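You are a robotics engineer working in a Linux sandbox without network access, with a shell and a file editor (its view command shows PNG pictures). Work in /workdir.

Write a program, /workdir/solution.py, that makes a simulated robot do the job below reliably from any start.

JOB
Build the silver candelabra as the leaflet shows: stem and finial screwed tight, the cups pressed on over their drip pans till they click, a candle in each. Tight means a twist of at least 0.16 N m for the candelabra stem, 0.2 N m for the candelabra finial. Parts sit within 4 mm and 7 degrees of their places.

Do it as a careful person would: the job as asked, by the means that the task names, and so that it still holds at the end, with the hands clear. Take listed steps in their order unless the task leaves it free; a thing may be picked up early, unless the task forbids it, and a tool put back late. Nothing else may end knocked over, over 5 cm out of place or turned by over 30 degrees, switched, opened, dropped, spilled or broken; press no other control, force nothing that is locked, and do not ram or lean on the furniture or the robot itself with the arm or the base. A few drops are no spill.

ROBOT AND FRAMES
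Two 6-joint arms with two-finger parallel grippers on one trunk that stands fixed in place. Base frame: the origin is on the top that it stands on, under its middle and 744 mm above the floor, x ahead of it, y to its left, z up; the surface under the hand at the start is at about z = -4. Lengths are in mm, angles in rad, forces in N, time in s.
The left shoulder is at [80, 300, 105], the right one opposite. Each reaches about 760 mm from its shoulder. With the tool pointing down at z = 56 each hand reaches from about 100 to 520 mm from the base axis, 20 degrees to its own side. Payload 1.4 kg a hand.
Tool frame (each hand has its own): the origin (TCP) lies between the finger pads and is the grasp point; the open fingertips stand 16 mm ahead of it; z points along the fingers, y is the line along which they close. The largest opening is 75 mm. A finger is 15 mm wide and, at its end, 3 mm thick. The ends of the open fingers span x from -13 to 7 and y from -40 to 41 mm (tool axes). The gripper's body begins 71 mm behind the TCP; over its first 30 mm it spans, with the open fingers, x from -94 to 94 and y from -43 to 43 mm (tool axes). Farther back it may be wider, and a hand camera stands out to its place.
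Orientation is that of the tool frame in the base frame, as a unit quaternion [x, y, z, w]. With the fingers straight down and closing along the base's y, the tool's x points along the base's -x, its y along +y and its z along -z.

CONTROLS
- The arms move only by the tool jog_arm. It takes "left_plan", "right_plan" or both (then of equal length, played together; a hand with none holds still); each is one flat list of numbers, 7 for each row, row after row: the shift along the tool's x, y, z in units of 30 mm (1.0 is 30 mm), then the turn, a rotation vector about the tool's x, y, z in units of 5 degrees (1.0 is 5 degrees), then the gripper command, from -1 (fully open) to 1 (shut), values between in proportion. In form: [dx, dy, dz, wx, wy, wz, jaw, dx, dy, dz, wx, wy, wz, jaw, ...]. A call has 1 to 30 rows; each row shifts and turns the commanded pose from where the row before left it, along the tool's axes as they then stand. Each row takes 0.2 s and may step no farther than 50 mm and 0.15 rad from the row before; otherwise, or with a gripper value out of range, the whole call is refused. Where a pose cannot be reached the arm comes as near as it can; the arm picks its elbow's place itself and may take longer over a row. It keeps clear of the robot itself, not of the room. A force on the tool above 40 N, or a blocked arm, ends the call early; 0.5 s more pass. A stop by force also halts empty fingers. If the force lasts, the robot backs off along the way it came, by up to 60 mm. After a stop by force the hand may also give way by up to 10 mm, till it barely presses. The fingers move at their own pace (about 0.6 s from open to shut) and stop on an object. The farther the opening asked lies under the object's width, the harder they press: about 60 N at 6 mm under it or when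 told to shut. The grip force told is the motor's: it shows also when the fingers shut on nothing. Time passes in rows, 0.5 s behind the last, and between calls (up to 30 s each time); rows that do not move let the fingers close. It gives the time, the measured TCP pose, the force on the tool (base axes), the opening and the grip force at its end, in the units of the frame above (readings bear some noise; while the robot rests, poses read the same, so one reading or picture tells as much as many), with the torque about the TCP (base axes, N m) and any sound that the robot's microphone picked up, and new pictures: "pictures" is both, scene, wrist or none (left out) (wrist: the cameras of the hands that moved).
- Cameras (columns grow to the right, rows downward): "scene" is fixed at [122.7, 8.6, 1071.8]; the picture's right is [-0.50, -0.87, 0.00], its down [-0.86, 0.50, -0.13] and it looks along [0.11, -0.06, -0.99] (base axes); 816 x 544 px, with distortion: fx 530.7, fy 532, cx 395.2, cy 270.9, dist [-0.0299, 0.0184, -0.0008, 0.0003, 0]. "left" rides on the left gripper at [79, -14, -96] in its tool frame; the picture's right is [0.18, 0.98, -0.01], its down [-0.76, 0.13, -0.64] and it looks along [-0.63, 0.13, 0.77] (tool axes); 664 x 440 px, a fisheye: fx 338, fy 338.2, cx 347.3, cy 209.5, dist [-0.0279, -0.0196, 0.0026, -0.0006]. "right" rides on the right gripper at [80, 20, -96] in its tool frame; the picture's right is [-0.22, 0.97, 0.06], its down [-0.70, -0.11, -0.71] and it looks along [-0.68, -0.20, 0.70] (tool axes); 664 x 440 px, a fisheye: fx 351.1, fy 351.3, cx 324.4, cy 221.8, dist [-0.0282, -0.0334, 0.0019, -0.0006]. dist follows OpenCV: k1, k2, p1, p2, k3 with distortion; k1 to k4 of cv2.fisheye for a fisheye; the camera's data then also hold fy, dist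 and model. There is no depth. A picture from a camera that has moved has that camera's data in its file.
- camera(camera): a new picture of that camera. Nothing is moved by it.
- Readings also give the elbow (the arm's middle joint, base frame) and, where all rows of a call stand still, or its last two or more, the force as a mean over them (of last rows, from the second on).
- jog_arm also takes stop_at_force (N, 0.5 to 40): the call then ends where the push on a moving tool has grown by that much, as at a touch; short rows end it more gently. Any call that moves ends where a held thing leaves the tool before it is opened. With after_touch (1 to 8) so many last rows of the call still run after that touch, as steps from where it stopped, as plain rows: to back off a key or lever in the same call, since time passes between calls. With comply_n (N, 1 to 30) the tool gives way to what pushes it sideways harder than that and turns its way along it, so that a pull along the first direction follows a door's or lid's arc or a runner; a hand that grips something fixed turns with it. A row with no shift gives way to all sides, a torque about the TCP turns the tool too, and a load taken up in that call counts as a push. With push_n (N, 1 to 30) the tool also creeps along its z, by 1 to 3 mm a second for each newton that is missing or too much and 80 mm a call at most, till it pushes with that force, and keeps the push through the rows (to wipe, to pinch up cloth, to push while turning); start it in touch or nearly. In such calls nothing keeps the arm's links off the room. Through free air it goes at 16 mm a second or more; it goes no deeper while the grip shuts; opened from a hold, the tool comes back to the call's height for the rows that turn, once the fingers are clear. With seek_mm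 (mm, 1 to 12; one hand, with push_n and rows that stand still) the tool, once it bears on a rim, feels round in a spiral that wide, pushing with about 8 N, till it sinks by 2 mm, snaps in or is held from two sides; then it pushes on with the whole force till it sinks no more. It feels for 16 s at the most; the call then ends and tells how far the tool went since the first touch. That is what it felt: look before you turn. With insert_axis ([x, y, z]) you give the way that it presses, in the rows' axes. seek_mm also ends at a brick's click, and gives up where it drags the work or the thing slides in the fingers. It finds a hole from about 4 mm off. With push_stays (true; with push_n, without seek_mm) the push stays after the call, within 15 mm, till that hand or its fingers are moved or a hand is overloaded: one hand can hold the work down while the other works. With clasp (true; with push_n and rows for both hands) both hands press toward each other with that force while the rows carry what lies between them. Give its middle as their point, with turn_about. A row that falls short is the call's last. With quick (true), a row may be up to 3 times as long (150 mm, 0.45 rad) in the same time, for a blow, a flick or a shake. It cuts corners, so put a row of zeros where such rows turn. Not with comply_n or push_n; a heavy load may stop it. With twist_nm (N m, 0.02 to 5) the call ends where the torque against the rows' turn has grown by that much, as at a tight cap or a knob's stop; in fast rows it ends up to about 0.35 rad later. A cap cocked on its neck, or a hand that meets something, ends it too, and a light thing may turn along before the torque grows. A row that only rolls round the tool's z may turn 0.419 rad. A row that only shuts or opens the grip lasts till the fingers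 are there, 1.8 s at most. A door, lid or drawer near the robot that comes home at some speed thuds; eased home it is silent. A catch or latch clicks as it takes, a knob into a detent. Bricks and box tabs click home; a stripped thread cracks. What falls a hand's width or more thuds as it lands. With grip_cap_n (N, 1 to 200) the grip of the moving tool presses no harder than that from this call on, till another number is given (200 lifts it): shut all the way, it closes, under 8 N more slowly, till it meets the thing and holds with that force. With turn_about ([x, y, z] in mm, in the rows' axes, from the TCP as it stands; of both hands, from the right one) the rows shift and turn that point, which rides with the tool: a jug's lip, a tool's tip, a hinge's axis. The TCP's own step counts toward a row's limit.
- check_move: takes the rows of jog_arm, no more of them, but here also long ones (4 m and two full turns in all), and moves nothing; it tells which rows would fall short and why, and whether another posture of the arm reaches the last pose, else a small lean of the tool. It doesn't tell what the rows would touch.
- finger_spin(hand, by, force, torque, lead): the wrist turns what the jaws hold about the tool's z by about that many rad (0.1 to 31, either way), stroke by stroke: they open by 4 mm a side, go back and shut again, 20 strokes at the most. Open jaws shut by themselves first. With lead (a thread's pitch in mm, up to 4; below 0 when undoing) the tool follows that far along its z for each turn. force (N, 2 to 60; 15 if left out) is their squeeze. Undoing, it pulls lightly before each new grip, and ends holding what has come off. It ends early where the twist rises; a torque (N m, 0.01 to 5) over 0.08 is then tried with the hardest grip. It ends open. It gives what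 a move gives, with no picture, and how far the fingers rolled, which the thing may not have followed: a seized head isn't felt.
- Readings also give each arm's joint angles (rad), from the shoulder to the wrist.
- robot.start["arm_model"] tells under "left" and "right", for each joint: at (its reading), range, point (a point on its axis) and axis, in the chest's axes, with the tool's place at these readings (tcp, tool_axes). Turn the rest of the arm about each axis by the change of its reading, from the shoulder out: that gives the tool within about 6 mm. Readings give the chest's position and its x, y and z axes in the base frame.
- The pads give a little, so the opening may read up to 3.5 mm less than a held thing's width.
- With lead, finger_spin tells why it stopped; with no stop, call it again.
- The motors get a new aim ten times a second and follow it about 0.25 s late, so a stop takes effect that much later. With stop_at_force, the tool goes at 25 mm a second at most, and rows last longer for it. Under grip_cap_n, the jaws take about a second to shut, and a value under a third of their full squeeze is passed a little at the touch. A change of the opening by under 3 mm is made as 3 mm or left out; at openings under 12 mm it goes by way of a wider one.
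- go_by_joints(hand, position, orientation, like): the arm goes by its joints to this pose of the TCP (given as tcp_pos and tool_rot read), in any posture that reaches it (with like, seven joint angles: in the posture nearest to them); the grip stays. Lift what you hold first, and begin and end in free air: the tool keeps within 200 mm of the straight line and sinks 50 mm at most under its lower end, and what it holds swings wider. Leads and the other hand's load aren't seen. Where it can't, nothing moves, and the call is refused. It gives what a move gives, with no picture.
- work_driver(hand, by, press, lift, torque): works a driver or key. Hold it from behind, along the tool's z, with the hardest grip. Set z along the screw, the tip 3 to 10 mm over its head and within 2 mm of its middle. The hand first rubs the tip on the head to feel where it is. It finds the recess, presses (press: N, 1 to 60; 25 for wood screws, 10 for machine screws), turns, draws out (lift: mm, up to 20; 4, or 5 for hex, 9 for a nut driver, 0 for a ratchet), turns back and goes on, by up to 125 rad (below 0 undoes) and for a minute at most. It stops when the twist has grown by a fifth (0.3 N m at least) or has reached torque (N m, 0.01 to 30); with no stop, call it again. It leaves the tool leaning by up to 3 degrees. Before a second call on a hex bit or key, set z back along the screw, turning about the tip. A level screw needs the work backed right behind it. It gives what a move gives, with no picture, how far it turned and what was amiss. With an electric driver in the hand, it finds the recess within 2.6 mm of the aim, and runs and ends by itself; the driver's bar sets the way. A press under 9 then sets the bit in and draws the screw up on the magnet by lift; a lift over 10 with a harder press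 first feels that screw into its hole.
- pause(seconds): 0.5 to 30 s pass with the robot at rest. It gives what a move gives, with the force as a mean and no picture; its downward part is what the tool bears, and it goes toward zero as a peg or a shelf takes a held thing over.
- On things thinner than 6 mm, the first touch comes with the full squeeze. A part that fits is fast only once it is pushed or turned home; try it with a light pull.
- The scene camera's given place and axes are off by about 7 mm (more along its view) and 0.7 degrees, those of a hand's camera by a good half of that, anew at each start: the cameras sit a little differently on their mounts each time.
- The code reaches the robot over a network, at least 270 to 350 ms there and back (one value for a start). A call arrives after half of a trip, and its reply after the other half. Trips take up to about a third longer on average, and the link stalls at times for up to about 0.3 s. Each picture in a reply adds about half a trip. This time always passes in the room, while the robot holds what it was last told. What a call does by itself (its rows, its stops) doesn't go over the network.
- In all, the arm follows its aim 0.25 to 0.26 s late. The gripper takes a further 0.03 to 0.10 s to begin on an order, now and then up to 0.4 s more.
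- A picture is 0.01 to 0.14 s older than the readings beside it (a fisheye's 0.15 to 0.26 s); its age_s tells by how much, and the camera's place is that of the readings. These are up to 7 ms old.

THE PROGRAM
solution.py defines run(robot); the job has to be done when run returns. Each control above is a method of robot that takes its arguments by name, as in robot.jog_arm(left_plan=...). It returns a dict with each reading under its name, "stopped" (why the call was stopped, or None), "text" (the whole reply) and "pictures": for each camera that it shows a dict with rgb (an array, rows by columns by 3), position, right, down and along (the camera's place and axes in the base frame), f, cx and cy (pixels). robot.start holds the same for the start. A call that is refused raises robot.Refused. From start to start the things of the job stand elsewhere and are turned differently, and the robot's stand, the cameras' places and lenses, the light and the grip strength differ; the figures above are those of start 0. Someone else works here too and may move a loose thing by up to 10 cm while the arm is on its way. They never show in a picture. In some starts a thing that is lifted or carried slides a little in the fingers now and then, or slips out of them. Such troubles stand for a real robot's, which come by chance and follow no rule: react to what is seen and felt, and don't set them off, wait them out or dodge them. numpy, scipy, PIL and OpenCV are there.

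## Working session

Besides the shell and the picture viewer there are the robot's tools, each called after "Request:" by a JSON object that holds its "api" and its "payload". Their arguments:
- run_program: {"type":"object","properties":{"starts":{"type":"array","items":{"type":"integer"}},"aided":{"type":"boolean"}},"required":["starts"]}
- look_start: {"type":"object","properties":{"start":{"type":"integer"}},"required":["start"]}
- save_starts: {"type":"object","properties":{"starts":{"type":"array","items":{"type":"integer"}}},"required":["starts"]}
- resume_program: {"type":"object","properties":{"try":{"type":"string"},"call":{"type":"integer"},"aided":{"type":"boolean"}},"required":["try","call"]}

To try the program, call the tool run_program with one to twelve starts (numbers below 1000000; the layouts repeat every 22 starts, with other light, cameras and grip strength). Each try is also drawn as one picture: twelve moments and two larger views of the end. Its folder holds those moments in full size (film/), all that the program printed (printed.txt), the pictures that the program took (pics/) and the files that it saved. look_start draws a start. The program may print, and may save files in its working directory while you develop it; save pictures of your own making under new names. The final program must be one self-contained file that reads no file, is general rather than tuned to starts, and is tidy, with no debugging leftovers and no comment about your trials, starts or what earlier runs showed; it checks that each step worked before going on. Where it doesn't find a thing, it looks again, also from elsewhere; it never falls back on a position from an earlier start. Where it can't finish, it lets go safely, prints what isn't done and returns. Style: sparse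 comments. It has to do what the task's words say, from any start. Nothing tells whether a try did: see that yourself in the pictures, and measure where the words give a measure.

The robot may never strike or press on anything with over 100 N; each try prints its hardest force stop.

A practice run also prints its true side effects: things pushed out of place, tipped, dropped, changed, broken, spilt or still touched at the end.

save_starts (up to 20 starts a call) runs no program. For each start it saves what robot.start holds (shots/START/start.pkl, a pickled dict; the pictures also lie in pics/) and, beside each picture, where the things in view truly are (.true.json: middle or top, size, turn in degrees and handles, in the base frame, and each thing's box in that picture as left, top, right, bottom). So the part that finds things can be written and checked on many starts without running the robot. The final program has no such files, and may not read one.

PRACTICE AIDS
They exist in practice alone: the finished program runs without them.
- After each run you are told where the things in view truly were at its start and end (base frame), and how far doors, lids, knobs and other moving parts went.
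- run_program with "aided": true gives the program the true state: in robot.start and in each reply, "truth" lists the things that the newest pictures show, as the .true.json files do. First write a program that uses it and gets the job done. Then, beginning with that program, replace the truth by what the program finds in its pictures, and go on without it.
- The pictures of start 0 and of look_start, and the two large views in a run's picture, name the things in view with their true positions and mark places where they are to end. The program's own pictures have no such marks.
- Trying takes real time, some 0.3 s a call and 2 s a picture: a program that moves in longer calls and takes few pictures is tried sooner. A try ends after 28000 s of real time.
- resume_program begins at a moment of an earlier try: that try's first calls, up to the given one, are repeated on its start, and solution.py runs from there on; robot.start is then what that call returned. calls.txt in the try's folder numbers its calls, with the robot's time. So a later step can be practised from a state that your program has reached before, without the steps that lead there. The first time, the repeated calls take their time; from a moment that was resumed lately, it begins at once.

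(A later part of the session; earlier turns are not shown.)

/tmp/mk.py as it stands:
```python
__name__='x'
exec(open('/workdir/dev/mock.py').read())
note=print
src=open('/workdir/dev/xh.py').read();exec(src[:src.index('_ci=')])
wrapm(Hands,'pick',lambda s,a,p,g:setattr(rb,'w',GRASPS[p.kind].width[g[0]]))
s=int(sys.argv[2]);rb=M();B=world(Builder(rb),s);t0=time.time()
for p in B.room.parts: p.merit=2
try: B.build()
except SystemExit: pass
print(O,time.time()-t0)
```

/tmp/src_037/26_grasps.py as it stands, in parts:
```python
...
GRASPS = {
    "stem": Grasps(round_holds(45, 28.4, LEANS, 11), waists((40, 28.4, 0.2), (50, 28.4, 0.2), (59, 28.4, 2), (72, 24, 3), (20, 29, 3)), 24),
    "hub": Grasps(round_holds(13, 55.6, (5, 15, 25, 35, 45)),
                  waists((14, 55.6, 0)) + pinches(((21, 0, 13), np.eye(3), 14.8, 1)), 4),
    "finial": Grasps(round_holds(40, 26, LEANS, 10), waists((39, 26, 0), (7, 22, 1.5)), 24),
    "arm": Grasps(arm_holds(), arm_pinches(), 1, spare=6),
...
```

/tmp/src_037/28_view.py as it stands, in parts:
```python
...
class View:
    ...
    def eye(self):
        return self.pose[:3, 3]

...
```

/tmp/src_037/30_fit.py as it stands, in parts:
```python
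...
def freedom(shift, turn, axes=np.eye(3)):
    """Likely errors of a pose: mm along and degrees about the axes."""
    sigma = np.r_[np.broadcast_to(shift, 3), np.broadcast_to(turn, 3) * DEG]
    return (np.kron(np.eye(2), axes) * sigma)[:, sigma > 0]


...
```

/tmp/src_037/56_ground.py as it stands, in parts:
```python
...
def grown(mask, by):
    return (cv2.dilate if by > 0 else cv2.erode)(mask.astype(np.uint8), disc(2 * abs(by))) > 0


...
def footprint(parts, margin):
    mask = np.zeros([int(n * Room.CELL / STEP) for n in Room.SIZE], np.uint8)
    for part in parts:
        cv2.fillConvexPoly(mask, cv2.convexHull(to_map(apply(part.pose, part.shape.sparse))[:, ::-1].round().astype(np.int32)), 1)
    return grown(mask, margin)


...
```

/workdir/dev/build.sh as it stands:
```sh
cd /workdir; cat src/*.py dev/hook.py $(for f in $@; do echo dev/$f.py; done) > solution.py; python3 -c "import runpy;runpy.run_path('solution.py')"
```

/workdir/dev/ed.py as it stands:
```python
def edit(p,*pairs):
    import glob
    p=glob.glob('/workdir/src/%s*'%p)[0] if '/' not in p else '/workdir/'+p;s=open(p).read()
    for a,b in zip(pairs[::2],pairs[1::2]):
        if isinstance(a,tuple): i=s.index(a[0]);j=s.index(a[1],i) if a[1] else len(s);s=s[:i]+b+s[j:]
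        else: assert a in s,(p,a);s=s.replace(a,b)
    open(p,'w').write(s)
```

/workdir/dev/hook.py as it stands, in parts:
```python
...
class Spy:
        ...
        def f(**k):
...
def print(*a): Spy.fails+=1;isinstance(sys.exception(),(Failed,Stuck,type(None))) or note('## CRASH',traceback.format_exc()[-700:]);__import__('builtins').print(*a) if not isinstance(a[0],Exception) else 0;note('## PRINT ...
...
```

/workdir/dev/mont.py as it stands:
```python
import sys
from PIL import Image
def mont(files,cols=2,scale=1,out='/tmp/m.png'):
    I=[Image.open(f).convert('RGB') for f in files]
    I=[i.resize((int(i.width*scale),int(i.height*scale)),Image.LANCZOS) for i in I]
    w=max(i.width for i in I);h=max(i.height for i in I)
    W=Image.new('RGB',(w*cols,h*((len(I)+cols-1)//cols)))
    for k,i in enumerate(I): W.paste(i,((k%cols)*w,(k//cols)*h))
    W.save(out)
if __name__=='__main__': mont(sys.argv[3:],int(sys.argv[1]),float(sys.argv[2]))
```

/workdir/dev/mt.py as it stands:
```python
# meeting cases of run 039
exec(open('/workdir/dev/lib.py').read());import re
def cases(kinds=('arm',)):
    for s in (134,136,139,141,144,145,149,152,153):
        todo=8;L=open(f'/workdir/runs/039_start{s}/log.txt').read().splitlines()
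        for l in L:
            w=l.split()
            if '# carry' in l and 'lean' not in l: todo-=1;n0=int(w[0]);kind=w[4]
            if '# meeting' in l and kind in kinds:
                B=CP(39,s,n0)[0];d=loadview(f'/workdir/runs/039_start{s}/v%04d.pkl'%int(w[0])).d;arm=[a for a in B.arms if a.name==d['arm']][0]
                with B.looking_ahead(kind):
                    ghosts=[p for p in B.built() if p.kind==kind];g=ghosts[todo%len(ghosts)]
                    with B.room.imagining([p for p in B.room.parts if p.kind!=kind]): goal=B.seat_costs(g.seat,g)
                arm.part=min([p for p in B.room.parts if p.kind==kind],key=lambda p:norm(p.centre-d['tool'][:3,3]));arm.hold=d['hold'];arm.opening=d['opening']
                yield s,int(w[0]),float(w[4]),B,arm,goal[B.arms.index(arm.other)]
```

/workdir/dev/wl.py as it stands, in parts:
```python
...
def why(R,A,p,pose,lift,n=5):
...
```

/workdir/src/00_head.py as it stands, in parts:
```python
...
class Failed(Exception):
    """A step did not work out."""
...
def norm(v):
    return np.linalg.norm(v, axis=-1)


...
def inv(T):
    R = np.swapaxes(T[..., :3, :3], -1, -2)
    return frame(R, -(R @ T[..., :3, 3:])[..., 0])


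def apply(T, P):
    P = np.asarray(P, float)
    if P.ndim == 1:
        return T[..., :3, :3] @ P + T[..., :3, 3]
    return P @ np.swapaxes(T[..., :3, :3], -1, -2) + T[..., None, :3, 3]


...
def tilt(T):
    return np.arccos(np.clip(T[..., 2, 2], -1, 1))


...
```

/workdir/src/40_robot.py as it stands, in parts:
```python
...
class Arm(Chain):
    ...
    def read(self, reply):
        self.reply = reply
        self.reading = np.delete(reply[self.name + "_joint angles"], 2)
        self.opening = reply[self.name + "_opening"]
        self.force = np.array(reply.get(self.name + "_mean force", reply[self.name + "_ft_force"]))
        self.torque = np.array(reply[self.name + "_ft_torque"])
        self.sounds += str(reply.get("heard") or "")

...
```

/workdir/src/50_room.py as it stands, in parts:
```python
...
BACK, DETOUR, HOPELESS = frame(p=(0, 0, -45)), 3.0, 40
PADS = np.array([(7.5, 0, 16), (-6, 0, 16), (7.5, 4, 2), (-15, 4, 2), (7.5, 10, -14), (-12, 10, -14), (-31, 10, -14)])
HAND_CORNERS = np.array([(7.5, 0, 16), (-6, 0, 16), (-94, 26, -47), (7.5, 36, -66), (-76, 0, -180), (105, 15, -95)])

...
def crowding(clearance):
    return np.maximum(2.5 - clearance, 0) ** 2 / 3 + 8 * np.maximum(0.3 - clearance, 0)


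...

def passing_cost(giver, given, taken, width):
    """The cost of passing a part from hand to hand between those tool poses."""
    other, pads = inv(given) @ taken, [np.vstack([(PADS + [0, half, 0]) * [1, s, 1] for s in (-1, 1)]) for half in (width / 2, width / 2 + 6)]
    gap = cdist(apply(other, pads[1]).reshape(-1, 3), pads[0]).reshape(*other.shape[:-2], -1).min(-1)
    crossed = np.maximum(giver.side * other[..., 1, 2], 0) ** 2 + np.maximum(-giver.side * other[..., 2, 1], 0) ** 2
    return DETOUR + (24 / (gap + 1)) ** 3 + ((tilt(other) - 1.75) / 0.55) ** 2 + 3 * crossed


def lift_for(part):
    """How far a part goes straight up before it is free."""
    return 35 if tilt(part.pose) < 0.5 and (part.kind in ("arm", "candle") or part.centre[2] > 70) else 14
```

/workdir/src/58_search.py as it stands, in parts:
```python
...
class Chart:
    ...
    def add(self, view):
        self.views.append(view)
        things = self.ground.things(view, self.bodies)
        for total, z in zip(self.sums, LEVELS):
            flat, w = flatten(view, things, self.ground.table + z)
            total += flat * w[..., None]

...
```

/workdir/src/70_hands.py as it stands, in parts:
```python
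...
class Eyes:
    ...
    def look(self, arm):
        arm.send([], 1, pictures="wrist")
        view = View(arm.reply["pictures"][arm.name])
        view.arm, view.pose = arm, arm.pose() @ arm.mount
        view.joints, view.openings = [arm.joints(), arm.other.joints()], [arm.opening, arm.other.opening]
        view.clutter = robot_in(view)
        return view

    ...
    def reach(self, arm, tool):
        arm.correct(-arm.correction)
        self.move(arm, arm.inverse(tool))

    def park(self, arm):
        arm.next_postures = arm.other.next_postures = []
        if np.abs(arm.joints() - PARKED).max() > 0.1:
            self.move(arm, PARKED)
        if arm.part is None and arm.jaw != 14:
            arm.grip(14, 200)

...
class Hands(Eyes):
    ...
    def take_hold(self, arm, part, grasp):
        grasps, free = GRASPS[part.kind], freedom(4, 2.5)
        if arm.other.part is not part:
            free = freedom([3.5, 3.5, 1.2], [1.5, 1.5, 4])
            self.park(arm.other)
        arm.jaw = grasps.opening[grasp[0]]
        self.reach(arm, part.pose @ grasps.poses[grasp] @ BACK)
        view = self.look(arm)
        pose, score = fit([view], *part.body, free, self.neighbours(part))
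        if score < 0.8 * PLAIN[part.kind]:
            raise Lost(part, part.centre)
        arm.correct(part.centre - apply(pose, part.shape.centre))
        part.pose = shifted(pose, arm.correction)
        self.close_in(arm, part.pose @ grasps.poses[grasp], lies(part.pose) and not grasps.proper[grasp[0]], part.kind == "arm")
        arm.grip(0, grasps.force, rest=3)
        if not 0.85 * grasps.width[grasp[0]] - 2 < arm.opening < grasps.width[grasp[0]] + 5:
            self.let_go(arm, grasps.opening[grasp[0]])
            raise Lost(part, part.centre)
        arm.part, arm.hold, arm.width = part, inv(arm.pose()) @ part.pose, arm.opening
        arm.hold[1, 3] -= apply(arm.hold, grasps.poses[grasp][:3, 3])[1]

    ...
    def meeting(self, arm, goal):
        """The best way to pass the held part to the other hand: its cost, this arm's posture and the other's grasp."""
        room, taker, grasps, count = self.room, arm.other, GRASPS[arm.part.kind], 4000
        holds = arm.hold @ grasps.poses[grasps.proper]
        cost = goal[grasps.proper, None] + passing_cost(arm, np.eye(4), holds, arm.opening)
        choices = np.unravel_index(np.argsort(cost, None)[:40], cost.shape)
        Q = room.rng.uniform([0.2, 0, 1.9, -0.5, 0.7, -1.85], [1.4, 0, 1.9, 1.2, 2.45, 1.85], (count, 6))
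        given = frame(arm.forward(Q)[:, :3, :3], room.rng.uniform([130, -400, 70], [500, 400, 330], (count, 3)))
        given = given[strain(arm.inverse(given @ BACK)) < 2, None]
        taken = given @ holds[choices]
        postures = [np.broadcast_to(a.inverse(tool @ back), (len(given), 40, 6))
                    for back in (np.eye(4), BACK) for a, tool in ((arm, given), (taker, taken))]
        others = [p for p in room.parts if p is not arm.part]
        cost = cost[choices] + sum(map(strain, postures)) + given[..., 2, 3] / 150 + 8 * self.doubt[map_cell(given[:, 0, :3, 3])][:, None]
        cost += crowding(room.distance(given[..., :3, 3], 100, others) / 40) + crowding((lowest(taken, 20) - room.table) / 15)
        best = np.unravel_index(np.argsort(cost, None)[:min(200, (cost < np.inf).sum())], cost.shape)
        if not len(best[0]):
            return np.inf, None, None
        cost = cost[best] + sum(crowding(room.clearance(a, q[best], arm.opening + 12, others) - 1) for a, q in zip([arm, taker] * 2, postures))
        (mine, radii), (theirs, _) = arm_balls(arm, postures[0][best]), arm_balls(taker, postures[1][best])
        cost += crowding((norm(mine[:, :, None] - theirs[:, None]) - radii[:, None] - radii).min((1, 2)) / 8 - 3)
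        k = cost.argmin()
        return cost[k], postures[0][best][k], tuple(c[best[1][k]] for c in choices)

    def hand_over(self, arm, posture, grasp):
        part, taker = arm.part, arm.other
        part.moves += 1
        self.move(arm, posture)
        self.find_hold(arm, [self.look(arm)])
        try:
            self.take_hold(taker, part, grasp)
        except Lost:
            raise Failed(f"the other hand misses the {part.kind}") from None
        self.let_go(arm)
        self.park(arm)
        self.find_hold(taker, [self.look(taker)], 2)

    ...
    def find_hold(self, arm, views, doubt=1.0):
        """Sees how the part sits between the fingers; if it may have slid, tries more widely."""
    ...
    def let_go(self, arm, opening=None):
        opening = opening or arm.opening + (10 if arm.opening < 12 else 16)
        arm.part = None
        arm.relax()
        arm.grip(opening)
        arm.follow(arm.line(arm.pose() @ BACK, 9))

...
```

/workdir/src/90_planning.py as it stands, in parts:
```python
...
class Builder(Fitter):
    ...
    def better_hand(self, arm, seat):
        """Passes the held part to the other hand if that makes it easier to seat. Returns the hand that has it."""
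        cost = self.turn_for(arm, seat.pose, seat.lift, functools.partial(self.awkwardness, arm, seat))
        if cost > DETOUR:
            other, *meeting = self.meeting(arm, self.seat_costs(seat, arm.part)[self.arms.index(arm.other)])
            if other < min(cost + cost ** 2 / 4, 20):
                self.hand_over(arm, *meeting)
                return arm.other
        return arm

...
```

```bash
cd /workdir && python3 dev/mont.py 5 0.8 runs/039_start139/f024[258]* runs/039_start152/f018[147]* runs/039_start152/f019[12]* runs/039_start152/f0274* runs/039_start152/f0115*; python3 dev/sd.py 39 152 190 197 | cut -c1-150;  python3 dev/sd.py 39 152 274 281 | cut -c1-150; cat dev/sd.py
```

```text
190 r close_in q [ 43 -39 154 -9 59 48] lag [-0.6 0.2 -0.1 -1.3 -0.9 -0.7] F [-1.7 -0. 0.2] [-4 6 -5]
193 r take_hold q [ 43 -39 154 -9 59 48] lag [-0.6 0.2 -0.1 -1.3 -0.8 -0.3] F [-1.7 0.1 0.4] [-10 3 -6]
194 r let_go q [ 43 -39 154 -9 59 48] lag [-0.3 0.2 -0.1 -0.1 -0. -0. ] F [ 0.1 -1. -0.7] [ 2 2 -3]
195 r let_go q [ 43 -39 154 -9 59 48] lag [-0.3 0.2 -0.1 -0.2 -0. -0. ] F [-0.9 0.2 -0. ] [ 0 3 -3]
196 r let_go q [ 32 -50 153 6 50 43] lag [ 0. -0.6 -1.2 1.2 -0.3 -0.3] F [-0.7 1.4 -2.3] [ 3 -6 -5]
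197 r move q [-40 -20 103 51 90 -3] lag [-0.7 0.6 -0.9 1. 0.6 -1.1] F [-0.6 2.3 -2.3] [ 0 -3 3]
275 r close_in q [ 7 21 112 6 81 -42] lag [ 0.5 1.3 -0.8 -1.3 0.5 0.4] F [-3.7 -0.8 2.2] [-1 7 5]
276 r close_in q [ 7 21 112 6 81 -42] lag [ 0.5 0.4 -0.5 -0.3 0.2 0.7] F [-2.1 -1.1 0.5] [-6 -3 4]
277 r close_in q [ 7 21 112 6 81 -42] lag [ 0.5 0.2 -0.2 0.1 -0. 0.2] F [-1.1 -0.8 0.1] [-3 -2 -1]
278 r take_hold q [ 7 21 112 6 81 -42] lag [ 0.5 0.2 -0.2 0.1 -0. 0.3] F [-0.9 -0.4 -0.4] [-1 -3 -1]
279 r let_go q [ 7 21 112 6 81 -42] lag [ 0.1 0.1 -0.2 0.2 0. -0.1] F [-0.5 -0.3 0.3] [-2 -1 3]
280 r let_go q [ 7 21 112 6 81 -42] lag [ 0.1 -0. -0.2 0.2 0. -0.1] F [ 0.1 -0.2 -0.3] [-2 -2 -2]
281 r let_go q [ 6 12 115 12 80 -43] lag [-0.2 -1. 0.7 0.9 -0.6 -0.4] F [ 3.1 0.7 -0.1] [ 2 -5 -6]
import pickle,numpy as np,sys,glob
np.set_printoptions(precision=1,suppress=True,linewidth=200)
f=open(glob.glob('/workdir/runs/%03d_start%s*/sends.pkl'%(int(sys.argv[1]),sys.argv[2]))[0],'rb');a,b=map(int,sys.argv[3:5])
try:
    while 1:
        d=pickle.load(f)
        if a<=d['n']<=b and d['by']!='g': print(' '.join(' '.join(map(str,(d['n'],d['h'][0],d['by'],'q',(d['read']*57.3).round().astype(int),'lag',(d['aim']-d['read'])*57.3,'F',d['F'],(d['M']*100).round().astype(int)))).split()))
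except EOFError: pass
```

View /tmp/m.png

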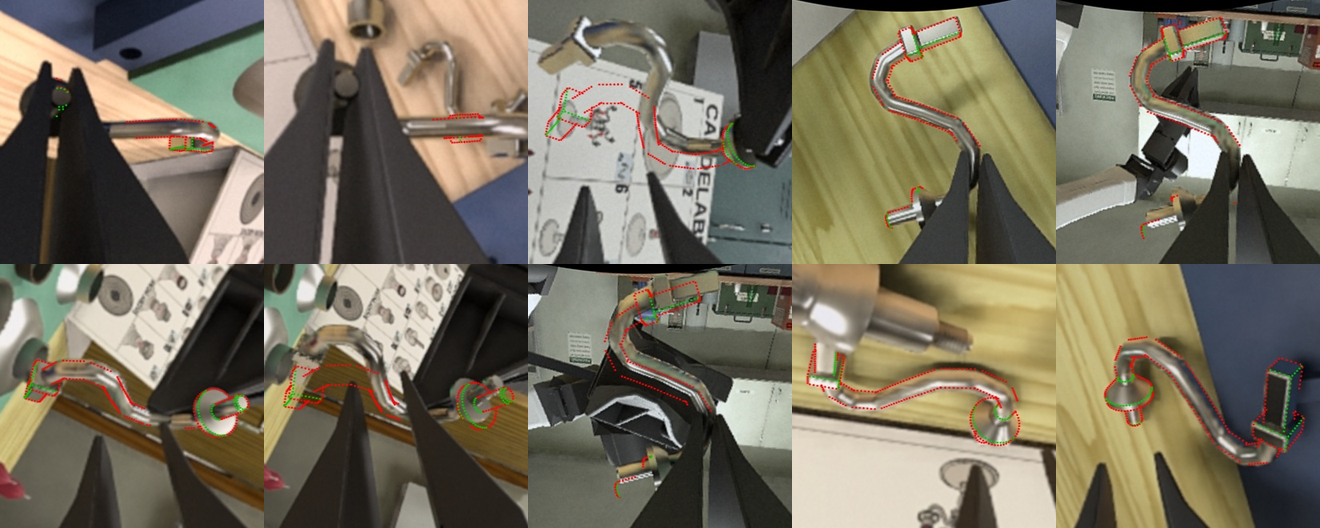

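```bash
cd /workdir && grep -h -B0 "take_hold" runs/039*/log.txt >/dev/null; for s in 134 136 139 141 144 145 149 152 153; do grep -A3 "# meeting [0-9]\.[0-9]" runs/039_start$s/log.txt | grep take_hold | sed 's/.*take_hold//' ; done | cut -c1-60 | paste - - ; cat dev/wl.py | cut -c1-250 | head -20
```

```text
 l arm 0.34 [-0.7  1.7 -3.3] [-2.2 -2.1 -2.1]	 l arm 0.33 [-1.1  2.4 -1.2] [-0.4 -1.3 -1.2]
 r arm 0.36 [-3.   0.6  0.2] [ 0.2 -1.1 -1.1]	 r finial 0.35 [-3.3  1.3 -4.8] [ 0.2 -1.9 -1.6]
 r arm 0.34 [ 0.1  1.4 -2.8] [-0.4  0.9 -2. ]	 l arm 0.35 [-0.5 -0.7 -2.3] [-0.6 -1.1  0.3]
 r arm 0.33 [-2.8  1.6  3.8] [-0.5 -1.5 -0.7]	 r arm 0.29 [ 1.2  0.2 -0.7] [ 1.2  0.1 -0.7]
 l arm 0.36 [-1.5  0.3 -1.4] [-1.2 -0.2 -0.5]	 r arm 0.14 [-0.2 -1.3 10.2] [ 0.8 -0.5 -1.6]
 l finial 0.36 [-0.2  4.3  0.1] [ 2.6 -1.3  0.9]	 l arm 0.32 [2.3 3.2 1.6] [-0.2 -0.9 -0.3]
 l arm 0.32 [-1.8  3.1  3.1] [-0.2 -1.3 -1.8]	 r arm 0.35 [-0.8 -0.3 -0.7] [-0.1 -0.5 -0.2]
 l arm 0.40 [-1.1 -2.  -1.1] [-2.5 -1.6  1.2]	 r finial 0.38 [0.2 2.2 3.6] [-4.1  1.3  2.2]
 r arm 0.21 [-6.2 -4.1  1.4] [ 4.3  6.2 -1.7]	 l arm 0.37 [ 0.   1.  -0.5] [ 1.4 -0.9 -1.5]
 r arm 0.30 [ 1.2  1.5 -2.6] [-0.9  1.1 -1.4]	 l arm 0.34 [-1.7 -1.   0.5] [-0.1 -0.5 -1.8]
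 l arm 0.41 [ 1.1 -0.9 -0.8] [-0.3 -1.   0.8]	 r finial 0.36 [-0.4 -2.2  1.5] [-1.8  0.3  1.5]
 r arm 0.38 [-0.1 -8.1  0.1] [4.1 1.3 6.1]	 r arm 0.34 [-3.2  1.9 -0.2] [0.6 1.1 0.7]
 r arm 0.19 [1.4 8.2 4.4] [ 1.5  2.8 -1.9]	 l arm 0.37 [ 1.1 -1.5  0.4] [-0.6 -1.4 -0.6]
 r arm 0.38 [ 1.4  0.1 -5.3] [-0.6  1.7  0.7]	 l finial 0.40 [-0.4  1.2 -1.9] [-1.1  2.  -0.7]
def world(H,s):
    W=pickle.load(open(f'/workdir/dev/cal/W{s}.pkl','rb'));R=H.room
    R.parts=[Part(k,p) for k,p in W['parts']];R.fixtures=[Part(k,p,Shape(slab(2*b[0],-b[1],b[1],0,6)) if k=='mat' else None) for k,p,b in W['fix']]
    R.set_map(W['table'],W['heights']);H.ground=Ground.__new__(Ground);H.ground.top=W['top'];H.ground.table=W['table'];H.ground.trays=[f for f in R.fixtures if 'tray' in f.kind]
    return H
def why(R,A,p,pose,lift,n=5):
    G=GRASPS[p.kind];C=hold_costs(R,A,p,pose,lift,roughly=True)+(G.cost*~G.proper)[:,None]
    for f in np.argsort(C.ravel())[:n]:
        k,j=np.unravel_index(f,C.shape);T=pose@G.poses[k,j];o=[]
        if C[k,j]>99: break
        for U in (T,T@BACK,shifted(T,lift*UP)):
            q=A.inverse(U)[None];fx,gap=R.fixtures,R.gap;R.fixtures=[];R.gap=gap*0+999;c={'self':R.clearance(A,q,G.opening[k],[])[0]}
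            for x in R.parts+fx: c[x.kind]=min(c.get(x.kind,9),R.clearance(A,q,G.opening[k],[x])[0]+1e-3)
            R.gap=gap;c['map']=R.clearance(A,q,G.opening[k],[])[0]+1e-3;R.fixtures=fx;w=min(c,key=c.get);o.append('%s %.1f'%(w,c[w]))
        print(A.name[0],k,'%.1f tilt%.0f roll%.0f'%(C[k,j],180-tilt(T)/DEG,np.arcsin(T[2,1])/DEG),o)
def why1(R,A,p,pose,lift,k,j):
    G=GRASPS[p.kind];T=pose@G.poses[k,j];o=[];T=shifted(T,wedge(T)*lies(pose)*(not G.proper[k]))
    for U in (T,T@BACK,shifted(T,lift)):
        q=A.inverse(U)[None];fx,gap,tb=R.fixtures,R.gap,R.table;R.fixtures=[];R.gap=gap*0+999;R.table=-999;c={'self':R.clearance(A,q,G.opening[k],[])[0]};R.table=tb;c['table']=R.clearance(A,q,G.opening[k],[])[0]+1e-4
        for x in [x for x in R.parts if x is not p]+fx: c[x.kind]=min(c.get(x.kind,9),R.clearance(A,q,G.opening[k],[x])[0]+1e-3)
```

```bash
cd /workdir && cat > /tmp/e.py <<'E'
exec(open('/workdir/dev/ed.py').read())
edit('50',('def passing_cost','def lift_for'),'''def passing_cost(giver, given, taken, width):
    """The cost of passing a part from hand to hand between those tool poses."""
    def gap(mine, theirs, radii):
        between = cdist(apply(other, theirs).reshape(-1, 3), mine).reshape(*other.shape[:-2], len(mine), -1)
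        return (between - np.add.outer(radii, radii)).min((-2, -1))

    other = inv(given) @ taken
    fingers = gap(*[np.vstack([(PADS + [0, width / 2 + spare, 0]) * [1, s, 1] for s in (-1, 1)]) for spare in (0, 9)], 0)
    bodies = gap(*[HAND_BALLS[:, :3] * [1, s * giver.side, 1] for s in (1, -1)], HAND_BALLS[:, 3])
    crossed = np.maximum(giver.side * other[..., 1, 2], 0) ** 2 + np.maximum(-giver.side * other[..., 2, 1], 0) ** 2
    return DETOUR + (24 / (fingers + 1)) ** 3 + crowding(bodies / 8 - 1.5) + ((tilt(other) - 1.75) / 0.65) ** 2 + 3 * crossed


''','HAND_CORNERS = np','''HAND_BALLS = np.array([(-44, 0, -105, 42), (-44, 0, -170, 42), (88, 17, -106, 20), (40, 8, -108, 12),
                       *((x, y, -74, 12) for x in (-84, -3) for y in (-33, 33))])
HAND_CORNERS = np''')
edit('70','''        cost += crowding((norm(mine[:, :, None] - theirs[:, None]) - radii[:, None] - radii).min((1, 2)) / 8 - 3)
''','''        apart = norm(mine[:, :, None] - theirs[:, None]) - radii[:, None] - radii
        cost += crowding(np.minimum(apart, apart.swapaxes(1, 2))[:, :25].min((1, 2)) / 8 - 3)
''','''        try:
            self.take_hold(taker, part, grasp)
''','''        self.reach(taker, part.pose @ GRASPS[part.kind].poses[grasp] @ BACK)
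        self.find_hold(arm, [self.look(taker)], 2.5)
        if passing_cost(arm, np.eye(4), arm.hold @ GRASPS[part.kind].poses[grasp], arm.opening) > 16:
            raise Failed(f"the {part.kind} has slid in the fingers")
        try:
            self.take_hold(taker, part, grasp)
''',
'''        grasps, free = GRASPS[part.kind], freedom(4, 2.5)
        if arm.other.part is not part:
            free = freedom([3.5, 3.5, 1.2], [1.5, 1.5, 4])
            self.park(arm.other)
        arm.jaw = grasps.opening[grasp[0]]
''','''        grasps, free = GRASPS[part.kind], freedom(3, 2.5)
        if arm.other.part is not part:
            free = freedom([3.5, 3.5, 1.2], [1.5, 1.5, 4])
            self.park(arm.other)
        arm.jaw = opening = min(grasps.opening[grasp[0]] + 8 * (arm.other.part is part), 75)
''','self.let_go(arm, grasps.opening[grasp[0]])','self.let_go(arm, opening)')
edit('90','if other < min(cost + cost ** 2 / 4, 20):','if other < min(cost + cost ** 2 / 4, 15 + 3 * arm.part.moves):')
edit('dev/wl.py',"    return H\ndef why(","    H.doubt=np.float32(0.3*footprint([f for f in R.fixtures if f.kind=='mat'],-20)+~grown(W['top'],20))\n    return H\ndef why(")
E
python3 /tmp/e.py; cat > /tmp/a.py <<'E'
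exec(open('/workdir/dev/mt.py').read())
for s,n,c,B,arm,goal in cases(('arm',)): print('%.0f>%.0f'%(c,B.meeting(arm,goal)[0]),end=' ')
E
export OMP_NUM_THREADS=1; python3 /tmp/a.py & timeout 300 python3 /tmp/mk.py -v 4 2>&1 | cut -c1-120; wait
```

```text
8>7 5>5 61>6 9>10 9>10 6>5 60>8 9>8 8>8 5>5 78>13 6>6 45>27 8>8 7>7 67>33 10>10 5>5 58>6 59>11 6>7 7>6 62>34 83>35 9>9 5>5 8>8 97>37 9>8 50>20 8>8 6>7 6>5 14>8 8>8 # carry arm [471.  89.   8.] l 1093 0.8 7.4 table 0.6189146610746975
   meet [ 323.03 -136.62  306.34] (np.int64(79), np.int64(0)) goal 0.6 pass 6.9 ang 114 cpu 0.3
# carry arm [350. 180.  13.] r 1106 2.0 6.1 table 0.06999999999999999
   meet [155.21  -9.56  94.8 ] (np.int64(79), np.int64(0)) goal 0.4 pass 6.0 ang 141 cpu 0.2
# carry arm [212. 239.  14.] r 1154 2.0 6.5 table 0.14283343317825392
   meet [258.58 129.5   84.83] (np.int64(31), np.int64(0)) goal 0.1 pass 6.5 ang 121 cpu 0.2
# carry arm [455. 213.  13.] l 1451 2.6 5.6 table 0.3264233001347271
   meet [460.87  75.2  160.22] (np.int64(596), np.int64(0)) goal 0.9 pass 4.8 ang 142 cpu 0.3
# carry pan [ 211. -256.   19.] l 53 0.9 12.9 table 0.14898330553345518
   meet [ 478.86 -126.49   92.93] (np.int64(11), np.int64(12)) goal 1.0 pass 11.9 ang 72 cpu 0.3
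# carry cup [ 150. -136.    9.] r 112 0.4 7.8 table 0.25559011846776897
   meet [371.15 121.48  76.47] (np.int64(2), np.int64(12)) goal 0.3 pass 7.5 ang 90 cpu 0.2
# carry candle [ 466. -367.   52.] r 69 0.8 7.6 table 0.31111111111111106
   meet [328.95 191.52  81.84] (np.int64(16), np.int64(11)) goal 1.2 pass 6.4 ang 82 cpu 0.2
# carry finial [467. -23.   9.] r 116 3.1 5.1 table 0.175
   meet [ 320.46 -166.39   80.48] (np.int64(4), np.int64(12)) goal 0.3 pass 5.0 ang 104 cpu 0.2
['M10', 'H', 'M7', 'H', 'M7', 'H', 'T90', 'M7', 'H', 'M14', 'H', 'T40', 'M9', 'H', 'M8', 'H', 'M6', 'H'] 20.891877412796
```

```bash
cd /workdir; export OMP_NUM_THREADS=1; (timeout 500 python3 dev/mock.py 14 & timeout 500 python3 dev/mock.py 18; wait) 2>&1 | cut -c1-700; sh dev/build.sh xr
```

```text
14 cpu146 t1117 stL l170 huL_ huL fiL l135 arL arL arL_ arR arL[1,8] M11 H paL paL paL paR cuR p51 cuR p82 cuR p63 cuL_ cuL p52 caL caR caL caL
18 cpu179 t1296 stR r170 huR fiL_ fiR r125 arL arL[0,4] arL_[2,15] arL arR[2,5] M5 H paR paR paR paR[0,4] cuR p57 cuR_ cuR_ cuR p60 cuR_[4,0] cuL p52 cuR_ cuR p51 caR caR caR caR_ caL nohelper
```

Request:
{"api": "run_program", "payload": {"starts": [158,161,163,165,166,168,172,174,175], "aided": true}}

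```text
start 158: the program ran to its end; ended at 2643 s after 1089 calls; force stops 0; side effects: none; picture: runs/040_start158/film.png
truly, at the start (base frame, mm): candelabra foot middle [329.0, -80.0, 16.0], turned -91.0 degrees; candelabra hub middle [118.0, -22.0, 4.0], turned -165.0 degrees; candelabra arm middle [451.0, 211.0, 9.0], turned 40.0 degrees; drip pan middle [206.0, -260.0, 14.0], turned 59.0 degrees; red candle middle [214.0, -412.0, 48.0], turned -46.0 degrees; candelabra arm middle [346.0, 176.0, 9.0], turned 135.0 degrees; drip pan middle [286.0, -256.0, 14.0], turned 160.0 degrees; red candle middle [294.0, -407.0, 48.0], turned -43.0 degrees; candelabra arm middle [209.0, 236.0, 9.0], turned 158.0 degrees; drip pan middle [366.0, -251.0, 14.0], turned 15.0 degrees; red candle middle [382.0, -374.0, 48.0], turned 9.0 degrees; candelabra arm middle [468.0, 84.0, 6.0], turned 175.0 degrees; drip pan middle [446.0, -247.0, 14.0], turned -137.0 degrees; red candle middle [461.0, -371.0, 48.0], turned 108.0 degrees; candelabra stem middle [460.0, -127.0, 7.0], turned -133.0 degrees; candelabra finial middle [465.0, -26.0, 6.0], turned -51.0 degrees
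truly, at the end (base frame, mm): candelabra foot middle [327.0, -81.0, 16.0], turned -93.0 degrees; candelabra hub middle [327.0, -81.0, 123.0], turned 98.0 degrees; candelabra arm middle [266.0, -90.0, 142.0], turned -172.0 degrees; drip pan middle [231.0, -95.0, 160.0], turned -6.0 degrees; red candle middle [312.0, 17.0, 222.0], turned -13.0 degrees; candelabra arm middle [335.0, -141.0, 142.0], turned -82.0 degrees; drip pan middle [313.0, 15.0, 160.0], turned 124.0 degrees; red candle middle [228.0, -95.0, 222.0], turned 9.0 degrees; candelabra arm middle [387.0, -73.0, 142.0], turned 8.0 degrees; drip pan middle [340.0, -177.0, 160.0], turned -5.0 degrees; red candle middle [425.0, -68.0, 222.0], turned 34.0 degrees; candelabra arm middle [318.0, -21.0, 142.0], turned 98.0 degrees; drip pan middle [422.0, -68.0, 160.0], turned -129.0 degrees; red candle middle [340.0, -180.0, 222.0], turned 117.0 degrees; candelabra stem middle [327.0, -81.0, 86.0], turned 149.0 degrees; candelabra finial middle [327.0, -81.0, 168.0], turned 116.0 degrees
The candelabra is built.

start 161: the program ran to its end; ended at 2753 s after 1163 calls; force stops 0; side effects: none; picture: runs/040_start161/film.png
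truly, at the start (base frame, mm): candelabra foot middle [317.0, -166.0, 19.0], turned -176.0 degrees; candelabra hub middle [175.0, -256.0, 6.0], turned 71.0 degrees; candelabra arm middle [117.0, -82.0, 4.0], turned 17.0 degrees; drip pan middle [277.0, -399.0, 17.0], turned 3.0 degrees; red candle middle [286.0, -550.0, 50.0], turned 17.0 degrees; candelabra arm middle [487.0, -66.0, 7.0], turned -69.0 degrees; drip pan middle [357.0, -394.0, 17.0], turned 61.0 degrees; red candle middle [366.0, -545.0, 50.0], turned -158.0 degrees; candelabra arm middle [198.0, 150.0, 9.0], turned -81.0 degrees; drip pan middle [437.0, -389.0, 17.0], turned -86.0 degrees; red candle middle [446.0, -540.0, 50.0], turned 91.0 degrees; candelabra arm middle [500.0, 206.0, 12.0], turned -55.0 degrees; drip pan middle [517.0, -384.0, 17.0], turned -158.0 degrees; red candle middle [526.0, -535.0, 50.0], turned -28.0 degrees; candelabra stem middle [329.0, -14.0, 17.0], turned -88.0 degrees; candelabra finial middle [158.0, -20.0, 9.0], turned 177.0 degrees
truly, at the end (base frame, mm): candelabra foot middle [308.0, -172.0, 19.0], turned 172.0 degrees; candelabra hub middle [307.0, -172.0, 125.0], turned -121.0 degrees; candelabra arm middle [276.0, -224.0, 145.0], turned -121.0 degrees; drip pan middle [357.0, -89.0, 163.0], turned 63.0 degrees; red candle middle [222.0, -120.0, 225.0], turned 37.0 degrees; candelabra arm middle [339.0, -120.0, 145.0], turned 59.0 degrees; drip pan middle [225.0, -122.0, 163.0], turned 149.0 degrees; red candle middle [255.0, -257.0, 225.0], turned -161.0 degrees; candelabra arm middle [255.0, -140.0, 145.0], turned 149.0 degrees; drip pan middle [257.0, -255.0, 163.0], turned -22.0 degrees; red candle middle [392.0, -224.0, 225.0], turned 79.0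 degrees; candelabra arm middle [359.0, -204.0, 145.0], turned -31.0 degrees; drip pan middle [390.0, -223.0, 163.0], turned 169.0 degrees; red candle middle [358.0, -87.0, 225.0], turned 2.0 degrees; candelabra stem middle [308.0, -172.0, 89.0], turned 127.0 degrees; candelabra finial middle [308.0, -172.0, 170.0], turned 160.0 degrees
The candelabra is built.

start 163: the program ran to its end; ended at 3116 s after 1344 calls; force stops 0; side effects: none; picture: runs/040_start163/film.png
truly, at the start (base frame, mm): candelabra foot middle [236.0, -341.0, 20.0], turned 87.0 degrees; candelabra hub middle [162.0, 181.0, 14.0], turned 104.0 degrees; candelabra arm middle [166.0, 45.0, 5.0], turned 14.0 degrees; drip pan middle [140.0, -486.0, 18.0], turned -23.0 degrees; red candle middle [117.0, -636.0, 52.0], turned 79.0 degrees; candelabra arm middle [339.0, -87.0, 13.0], turned -168.0 degrees; drip pan middle [219.0, -498.0, 18.0], turned -162.0 degrees; red candle middle [196.0, -648.0, 52.0], turned 129.0 degrees; candelabra arm middle [395.0, 0.0, 17.0], turned -101.0 degrees; drip pan middle [298.0, -510.0, 18.0], turned -34.0 degrees; red candle middle [275.0, -660.0, 52.0], turned -135.0 degrees; candelabra arm middle [473.0, -220.0, 5.0], turned -61.0 degrees; drip pan middle [377.0, -522.0, 18.0], turned -174.0 degrees; red candle middle [354.0, -672.0, 52.0], turned 66.0 degrees; candelabra stem middle [547.0, -22.0, 19.0], turned 103.0 degrees; candelabra finial middle [450.0, -324.0, 10.0], turned -151.0 degrees
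truly, at the end (base frame, mm): candelabra foot middle [344.0, -306.0, 20.0], turned 77.0 degrees; candelabra hub middle [343.0, -306.0, 127.0], turned -41.0 degrees; candelabra arm middle [303.0, -353.0, 146.0], turned -131.0 degrees; drip pan middle [406.0, -233.0, 164.0], turned 98.0 degrees; red candle middle [265.0, -244.0, 226.0], turned -147.0 degrees; candelabra arm middle [390.0, -346.0, 146.0], turned -41.0 degrees; drip pan middle [280.0, -380.0, 164.0], turned -130.0 degrees; red candle middle [278.0, -382.0, 226.0], turned -137.0 degrees; candelabra arm middle [296.0, -267.0, 146.0], turned 140.0 degrees; drip pan middle [417.0, -369.0, 164.0], turned -1.0 degrees; red candle middle [419.0, -372.0, 226.0], turned -23.0 degrees; candelabra arm middle [383.0, -260.0, 146.0], turned 49.0 degrees; drip pan middle [269.0, -245.0, 164.0], turned -110.0 degrees; red candle middle [408.0, -230.0, 226.0], turned 57.0 degrees; candelabra stem middle [344.0, -306.0, 90.0], turned 123.0 degrees; candelabra finial middle [344.0, -306.0, 172.0], turned 143.0 degrees
The candelabra is built.

start 165: the program ran to its end; ended at 3023 s after 1271 calls; force stops 0; side effects: none; picture: runs/040_start165/film.png
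truly, at the start (base frame, mm): candelabra foot middle [370.0, -104.0, 19.0], turned 98.0 degrees; candelabra hub middle [253.0, -135.0, 7.0], turned 56.0 degrees; candelabra arm middle [174.0, 59.0, 7.0], turned -106.0 degrees; drip pan middle [191.0, -273.0, 17.0], turned -106.0 degrees; candelabra arm middle [554.0, 165.0, 8.0], turned -34.0 degrees; drip pan middle [270.0, -285.0, 17.0], turned -64.0 degrees; red candle middle [247.0, -435.0, 51.0], turned -75.0 degrees; candelabra arm middle [204.0, 197.0, 8.0], turned 148.0 degrees; drip pan middle [350.0, -297.0, 17.0], turned -154.0 degrees; red candle middle [333.0, -421.0, 51.0], turned 96.0 degrees; candelabra arm middle [420.0, 70.0, 12.0], turned 36.0 degrees; drip pan middle [429.0, -310.0, 17.0], turned -99.0 degrees; red candle middle [405.0, -460.0, 51.0], turned -173.0 degrees; candelabra stem middle [501.0, 16.0, 14.0], turned -136.0 degrees; candelabra finial middle [293.0, 352.0, 17.0], turned 97.0 degrees; candle cup middle [91.0, -140.0, 9.0], turned 90.0 degrees
truly, at the end (base frame, mm): candelabra foot middle [368.0, -105.0, 19.0], turned 93.0 degrees; candelabra hub middle [367.0, -105.0, 126.0], turned -172.0 degrees; candelabra arm middle [307.0, -114.0, 145.0], turned -172.0 degrees; drip pan middle [271.0, -119.0, 163.0], turned -178.0 degrees; red candle middle [354.0, -7.0, 225.0], turned 167.0 degrees; candelabra arm middle [376.0, -166.0, 145.0], turned -82.0 degrees; drip pan middle [355.0, -10.0, 163.0], turned -105.0 degrees; red candle middle [466.0, -92.0, 225.0], turned 14.0 degrees; candelabra arm middle [359.0, -45.0, 145.0], turned 98.0 degrees; drip pan middle [464.0, -92.0, 163.0], turned -113.0 degrees; red candle middle [380.0, -204.0, 225.0], turned 56.0 degrees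; candelabra arm middle [428.0, -97.0, 145.0], turned 8.0 degrees; drip pan middle [381.0, -201.0, 163.0], turned -103.0 degrees; red candle middle [269.0, -119.0, 225.0], turned -179.0 degrees; candelabra stem middle [368.0, -105.0, 89.0], turned -147.0 degrees; candelabra finial middle [368.0, -105.0, 171.0], turned 90.0 degrees
The candelabra is built.

start 166: the program ran to its end; ended at 2906 s after 1226 calls; force stops 0; side effects: none; picture: runs/040_start166/film.png
truly, at the start (base frame, mm): candelabra foot middle [358.0, -257.0, 15.0], turned 29.0 degrees; candelabra hub middle [380.0, -75.0, 10.0], turned -75.0 degrees; candelabra arm middle [203.0, 191.0, 3.0], turned 179.0 degrees; drip pan middle [296.0, -445.0, 13.0], turned 82.0 degrees; red candle middle [313.0, -597.0, 46.0], turned 33.0 degrees; candelabra arm middle [249.0, -93.0, 5.0], turned -163.0 degrees; drip pan middle [376.0, -437.0, 13.0], turned 150.0 degrees; red candle middle [392.0, -588.0, 46.0], turned 76.0 degrees; candelabra arm middle [293.0, -42.0, 10.0], turned 159.0 degrees; drip pan middle [455.0, -428.0, 13.0], turned 74.0 degrees; red candle middle [472.0, -579.0, 46.0], turned 111.0 degrees; candelabra arm middle [321.0, 50.0, 9.0], turned 114.0 degrees; drip pan middle [535.0, -419.0, 13.0], turned 149.0 degrees; red candle middle [551.0, -570.0, 46.0], turned 80.0 degrees; candelabra stem middle [383.0, 30.0, 15.0], turned 115.0 degrees; candelabra finial middle [110.0, 41.0, 5.0], turned -154.0 degrees
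truly, at the end (base frame, mm): candelabra foot middle [353.0, -258.0, 15.0], turned 22.0 degrees; candelabra hub middle [353.0, -258.0, 121.0], turned -34.0 degrees; candelabra arm middle [387.0, -207.0, 141.0], turned 56.0 degrees; drip pan middle [300.0, -339.0, 159.0], turned 4.0 degrees; red candle middle [297.0, -341.0, 221.0], turned 32.0 degrees; candelabra arm middle [302.0, -224.0, 141.0], turned 146.0 degrees; drip pan middle [273.0, -205.0, 159.0], turned 80.0 degrees; red candle middle [436.0, -314.0, 221.0], turned 80.0 degrees; candelabra arm middle [404.0, -292.0, 141.0], turned -34.0 degrees; drip pan middle [407.0, -177.0, 159.0], turned 73.0 degrees; red candle middle [270.0, -202.0, 221.0], turned 112.0 degrees; candelabra arm middle [319.0, -309.0, 141.0], turned -124.0 degrees; drip pan middle [434.0, -312.0, 159.0], turned -164.0 degrees; red candle middle [408.0, -175.0, 221.0], turned 152.0 degrees; candelabra stem middle [353.0, -258.0, 85.0], turned 120.0 degrees; candelabra finial middle [353.0, -258.0, 166.0], turned 137.0 degrees
The candelabra is built.

start 168: the program ran to its end; ended at 2476 s after 1054 calls; force stops 0; side effects: none; picture: runs/040_start168/film.png
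truly, at the start (base frame, mm): candelabra foot middle [368.0, 77.0, 19.0], turned -101.0 degrees; candelabra hub middle [589.0, 394.0, 6.0], turned 46.0 degrees; candelabra arm middle [277.0, 271.0, 9.0], turned 91.0 degrees; drip pan middle [217.0, -57.0, 17.0], turned 28.0 degrees; red candle middle [186.0, -206.0, 50.0], turned -71.0 degrees; candelabra arm middle [163.0, 291.0, 4.0], turned -69.0 degrees; drip pan middle [295.0, -73.0, 17.0], turned 135.0 degrees; red candle middle [264.0, -222.0, 50.0], turned 106.0 degrees; candelabra arm middle [183.0, 516.0, 4.0], turned -145.0 degrees; drip pan middle [373.0, -89.0, 17.0], turned -112.0 degrees; red candle middle [355.0, -211.0, 50.0], turned -47.0 degrees; candelabra arm middle [400.0, 355.0, 12.0], turned -145.0 degrees; drip pan middle [452.0, -105.0, 17.0], turned -122.0 degrees; red candle middle [421.0, -254.0, 50.0], turned -14.0 degrees; candelabra stem middle [342.0, 221.0, 11.0], turned 149.0 degrees; candelabra finial middle [291.0, 194.0, 9.0], turned -38.0 degrees
truly, at the end (base frame, mm): candelabra foot middle [368.0, 77.0, 19.0], turned -103.0 degrees; candelabra hub middle [367.0, 77.0, 125.0], turned -100.0 degrees; candelabra arm middle [377.0, 137.0, 145.0], turned 80.0 degrees; drip pan middle [463.0, 61.0, 163.0], turned 59.0 degrees; red candle middle [383.0, 175.0, 225.0], turned 28.0 degrees; candelabra arm middle [357.0, 16.0, 145.0], turned -100.0 degrees; drip pan middle [384.0, 172.0, 163.0], turned 72.0 degrees; red candle middle [465.0, 60.0, 225.0], turned 156.0 degrees; candelabra arm middle [307.0, 87.0, 145.0], turned 170.0 degrees; drip pan middle [272.0, 94.0, 163.0], turned -168.0 degrees; red candle middle [269.0, 94.0, 225.0], turned -27.0 degrees; candelabra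 arm middle [427.0, 66.0, 145.0], turned -10.0 degrees; drip pan middle [351.0, -19.0, 163.0], turned -93.0 degrees; red candle middle [350.0, -22.0, 225.0], turned -10.0 degrees; candelabra stem middle [368.0, 77.0, 89.0], turned 75.0 degrees; candelabra finial middle [368.0, 77.0, 170.0], turned 141.0 degrees
The candelabra is built.

start 172: the program ran to its end; ended at 700 s after 299 calls; force stops 0; side effects: none; picture: runs/040_start172/film.png
truly, at the start (base frame, mm): candelabra foot middle [271.0, -206.0, 22.0], turned -157.0 degrees; candelabra hub middle [432.0, -155.0, 9.0], turned -103.0 degrees; candelabra arm middle [169.0, -32.0, 11.0], turned -132.0 degrees; drip pan middle [259.0, -470.0, 20.0], turned 148.0 degrees; red candle middle [292.0, -619.0, 53.0], turned -52.0 degrees; candelabra arm middle [327.0, 50.0, 19.0], turned -75.0 degrees; drip pan middle [337.0, -453.0, 20.0], turned 52.0 degrees; red candle middle [370.0, -601.0, 53.0], turned 57.0 degrees; candelabra arm middle [458.0, 104.0, 35.0], turned -87.0 degrees; drip pan middle [416.0, -436.0, 20.0], turned -22.0 degrees; red candle middle [448.0, -584.0, 53.0], turned 166.0 degrees; candelabra arm middle [411.0, -52.0, 15.0], turned 154.0 degrees; drip pan middle [494.0, -418.0, 20.0], turned -125.0 degrees; red candle middle [526.0, -567.0, 53.0], turned 130.0 degrees; candelabra stem middle [295.0, -70.0, 20.0], turned 97.0 degrees; candelabra finial middle [528.0, 93.0, 12.0], turned 65.0 degrees
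truly, at the end (base frame, mm): candelabra foot middle [270.0, -206.0, 22.0], turned -157.0 degrees; candelabra hub middle [432.0, -155.0, 9.0], turned -103.0 degrees; candelabra arm middle [169.0, -32.0, 11.0], turned -132.0 degrees; drip pan middle [259.0, -470.0, 20.0], turned 148.0 degrees; red candle middle [292.0, -619.0, 53.0], turned -52.0 degrees; candelabra arm middle [327.0, 50.0, 19.0], turned -75.0 degrees; drip pan middle [337.0, -453.0, 20.0], turned 52.0 degrees; red candle middle [370.0, -601.0, 53.0], turned 57.0 degrees; candelabra arm middle [458.0, 104.0, 35.0], turned -87.0 degrees; drip pan middle [416.0, -436.0, 20.0], turned -22.0 degrees; red candle middle [448.0, -584.0, 53.0], turned 166.0 degrees; candelabra arm middle [411.0, -52.0, 15.0], turned 154.0 degrees; drip pan middle [494.0, -418.0, 20.0], turned -125.0 degrees; red candle middle [526.0, -567.0, 53.0], turned 130.0 degrees; candelabra stem middle [270.0, -206.0, 97.0], turned 163.0 degrees; candelabra finial middle [528.0, 93.0, 12.0], turned 65.0 degrees

start 174: the program ran to its end; ended at 2347 s after 1017 calls; force stops 0; side effects: none; picture: runs/040_start174/film.png
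truly, at the start (base frame, mm): candelabra foot middle [259.0, -392.0, 15.0], turned -93.0 degrees; candelabra hub middle [163.0, -239.0, 2.0], turned 27.0 degrees; candelabra arm middle [554.0, -644.0, 11.0], turned -166.0 degrees; drip pan middle [497.0, -143.0, 13.0], turned 104.0 degrees; red candle middle [461.0, 5.0, 46.0], turned 109.0 degrees; candelabra arm middle [548.0, -276.0, 0.0], turned 102.0 degrees; drip pan middle [419.0, -162.0, 13.0], turned 75.0 degrees; red candle middle [383.0, -14.0, 46.0], turned 59.0 degrees; candelabra arm middle [569.0, -35.0, 0.0], turned 90.0 degrees; drip pan middle [342.0, -181.0, 13.0], turned -36.0 degrees; red candle middle [306.0, -33.0, 46.0], turned 63.0 degrees; candelabra arm middle [675.0, -641.0, 7.0], turned -15.0 degrees; drip pan middle [264.0, -200.0, 13.0], turned -78.0 degrees; red candle middle [228.0, -52.0, 46.0], turned 64.0 degrees; candelabra stem middle [490.0, -343.0, 5.0], turned 161.0 degrees; candelabra finial middle [332.0, -507.0, 5.0], turned -153.0 degrees
truly, at the end (base frame, mm): candelabra foot middle [373.0, -359.0, 15.0], turned -101.0 degrees; candelabra hub middle [373.0, -358.0, 121.0], turned -29.0 degrees; candelabra arm middle [402.0, -305.0, 141.0], turned 61.0 degrees; drip pan middle [497.0, -143.0, 13.0], turned 104.0 degrees; red candle middle [461.0, 5.0, 46.0], turned 109.0 degrees; candelabra arm middle [343.0, -412.0, 141.0], turned -119.0 degrees; drip pan middle [419.0, -162.0, 13.0], turned 75.0 degrees; red candle middle [383.0, -14.0, 46.0], turned 59.0 degrees; candelabra arm middle [426.0, -388.0, 141.0], turned -29.0 degrees; drip pan middle [342.0, -181.0, 13.0], turned -36.0 degrees; red candle middle [306.0, -33.0, 46.0], turned 63.0 degrees; candelabra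 arm middle [691.0, -635.0, 4.0], turned 2.0 degrees; drip pan middle [264.0, -200.0, 13.0], turned -78.0 degrees; red candle middle [228.0, -52.0, 46.0], turned 64.0 degrees; candelabra stem middle [373.0, -359.0, 85.0], turned 90.0 degrees; candelabra finial middle [373.0, -359.0, 166.0], turned 169.0 degrees

start 175: the program ran to its end; ended at 2650 s after 1125 calls; force stops 0; side effects: none; picture: runs/040_start175/film.png
truly, at the start (base frame, mm): candelabra foot middle [380.0, -223.0, 21.0], turned -176.0 degrees; candelabra hub middle [299.0, -28.0, 17.0], turned 71.0 degrees; candelabra arm middle [70.0, -116.0, 7.0], turned 79.0 degrees; drip pan middle [223.0, -481.0, 19.0], turned -56.0 degrees; red candle middle [256.0, -629.0, 53.0], turned 88.0 degrees; candelabra arm middle [479.0, 70.0, 9.0], turned 73.0 degrees; drip pan middle [301.0, -463.0, 19.0], turned 130.0 degrees; red candle middle [334.0, -612.0, 53.0], turned -28.0 degrees; candelabra arm middle [160.0, -32.0, 15.0], turned -37.0 degrees; drip pan middle [379.0, -446.0, 19.0], turned 12.0 degrees; red candle middle [412.0, -594.0, 53.0], turned -117.0 degrees; candelabra arm middle [314.0, 36.0, 18.0], turned -150.0 degrees; drip pan middle [457.0, -428.0, 19.0], turned -22.0 degrees; red candle middle [490.0, -577.0, 53.0], turned -89.0 degrees; candelabra stem middle [493.0, 7.0, 14.0], turned -62.0 degrees; candelabra finial middle [276.0, -372.0, 11.0], turned -176.0 degrees
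truly, at the end (base frame, mm): candelabra foot middle [373.0, -221.0, 21.0], turned 179.0 degrees; candelabra hub middle [373.0, -222.0, 128.0], turned -17.0 degrees; candelabra arm middle [391.0, -163.0, 147.0], turned 73.0 degrees; drip pan middle [344.0, -314.0, 165.0], turned 20.0 degrees; red candle middle [468.0, -252.0, 228.0], turned 90.0 degrees; candelabra arm middle [355.0, -280.0, 147.0], turned -107.0 degrees; drip pan middle [465.0, -250.0, 165.0], turned 156.0 degrees; red candle middle [343.0, -316.0, 228.0], turned -29.0 degrees; candelabra arm middle [315.0, -204.0, 147.0], turned 163.0 degrees; drip pan middle [402.0, -129.0, 165.0], turned 84.0 degrees; red candle middle [278.0, -192.0, 228.0], turned -81.0 degrees; candelabra arm middle [431.0, -240.0, 147.0], turned -17.0 degrees; drip pan middle [280.0, -193.0, 165.0], turned 3.0 degrees; red candle middle [402.0, -126.0, 228.0], turned -64.0 degrees; candelabra stem middle [373.0, -221.0, 91.0], turned -176.0 degrees; candelabra finial middle [373.0, -221.0, 173.0], turned -138.0 degrees
The candelabra is built.
```

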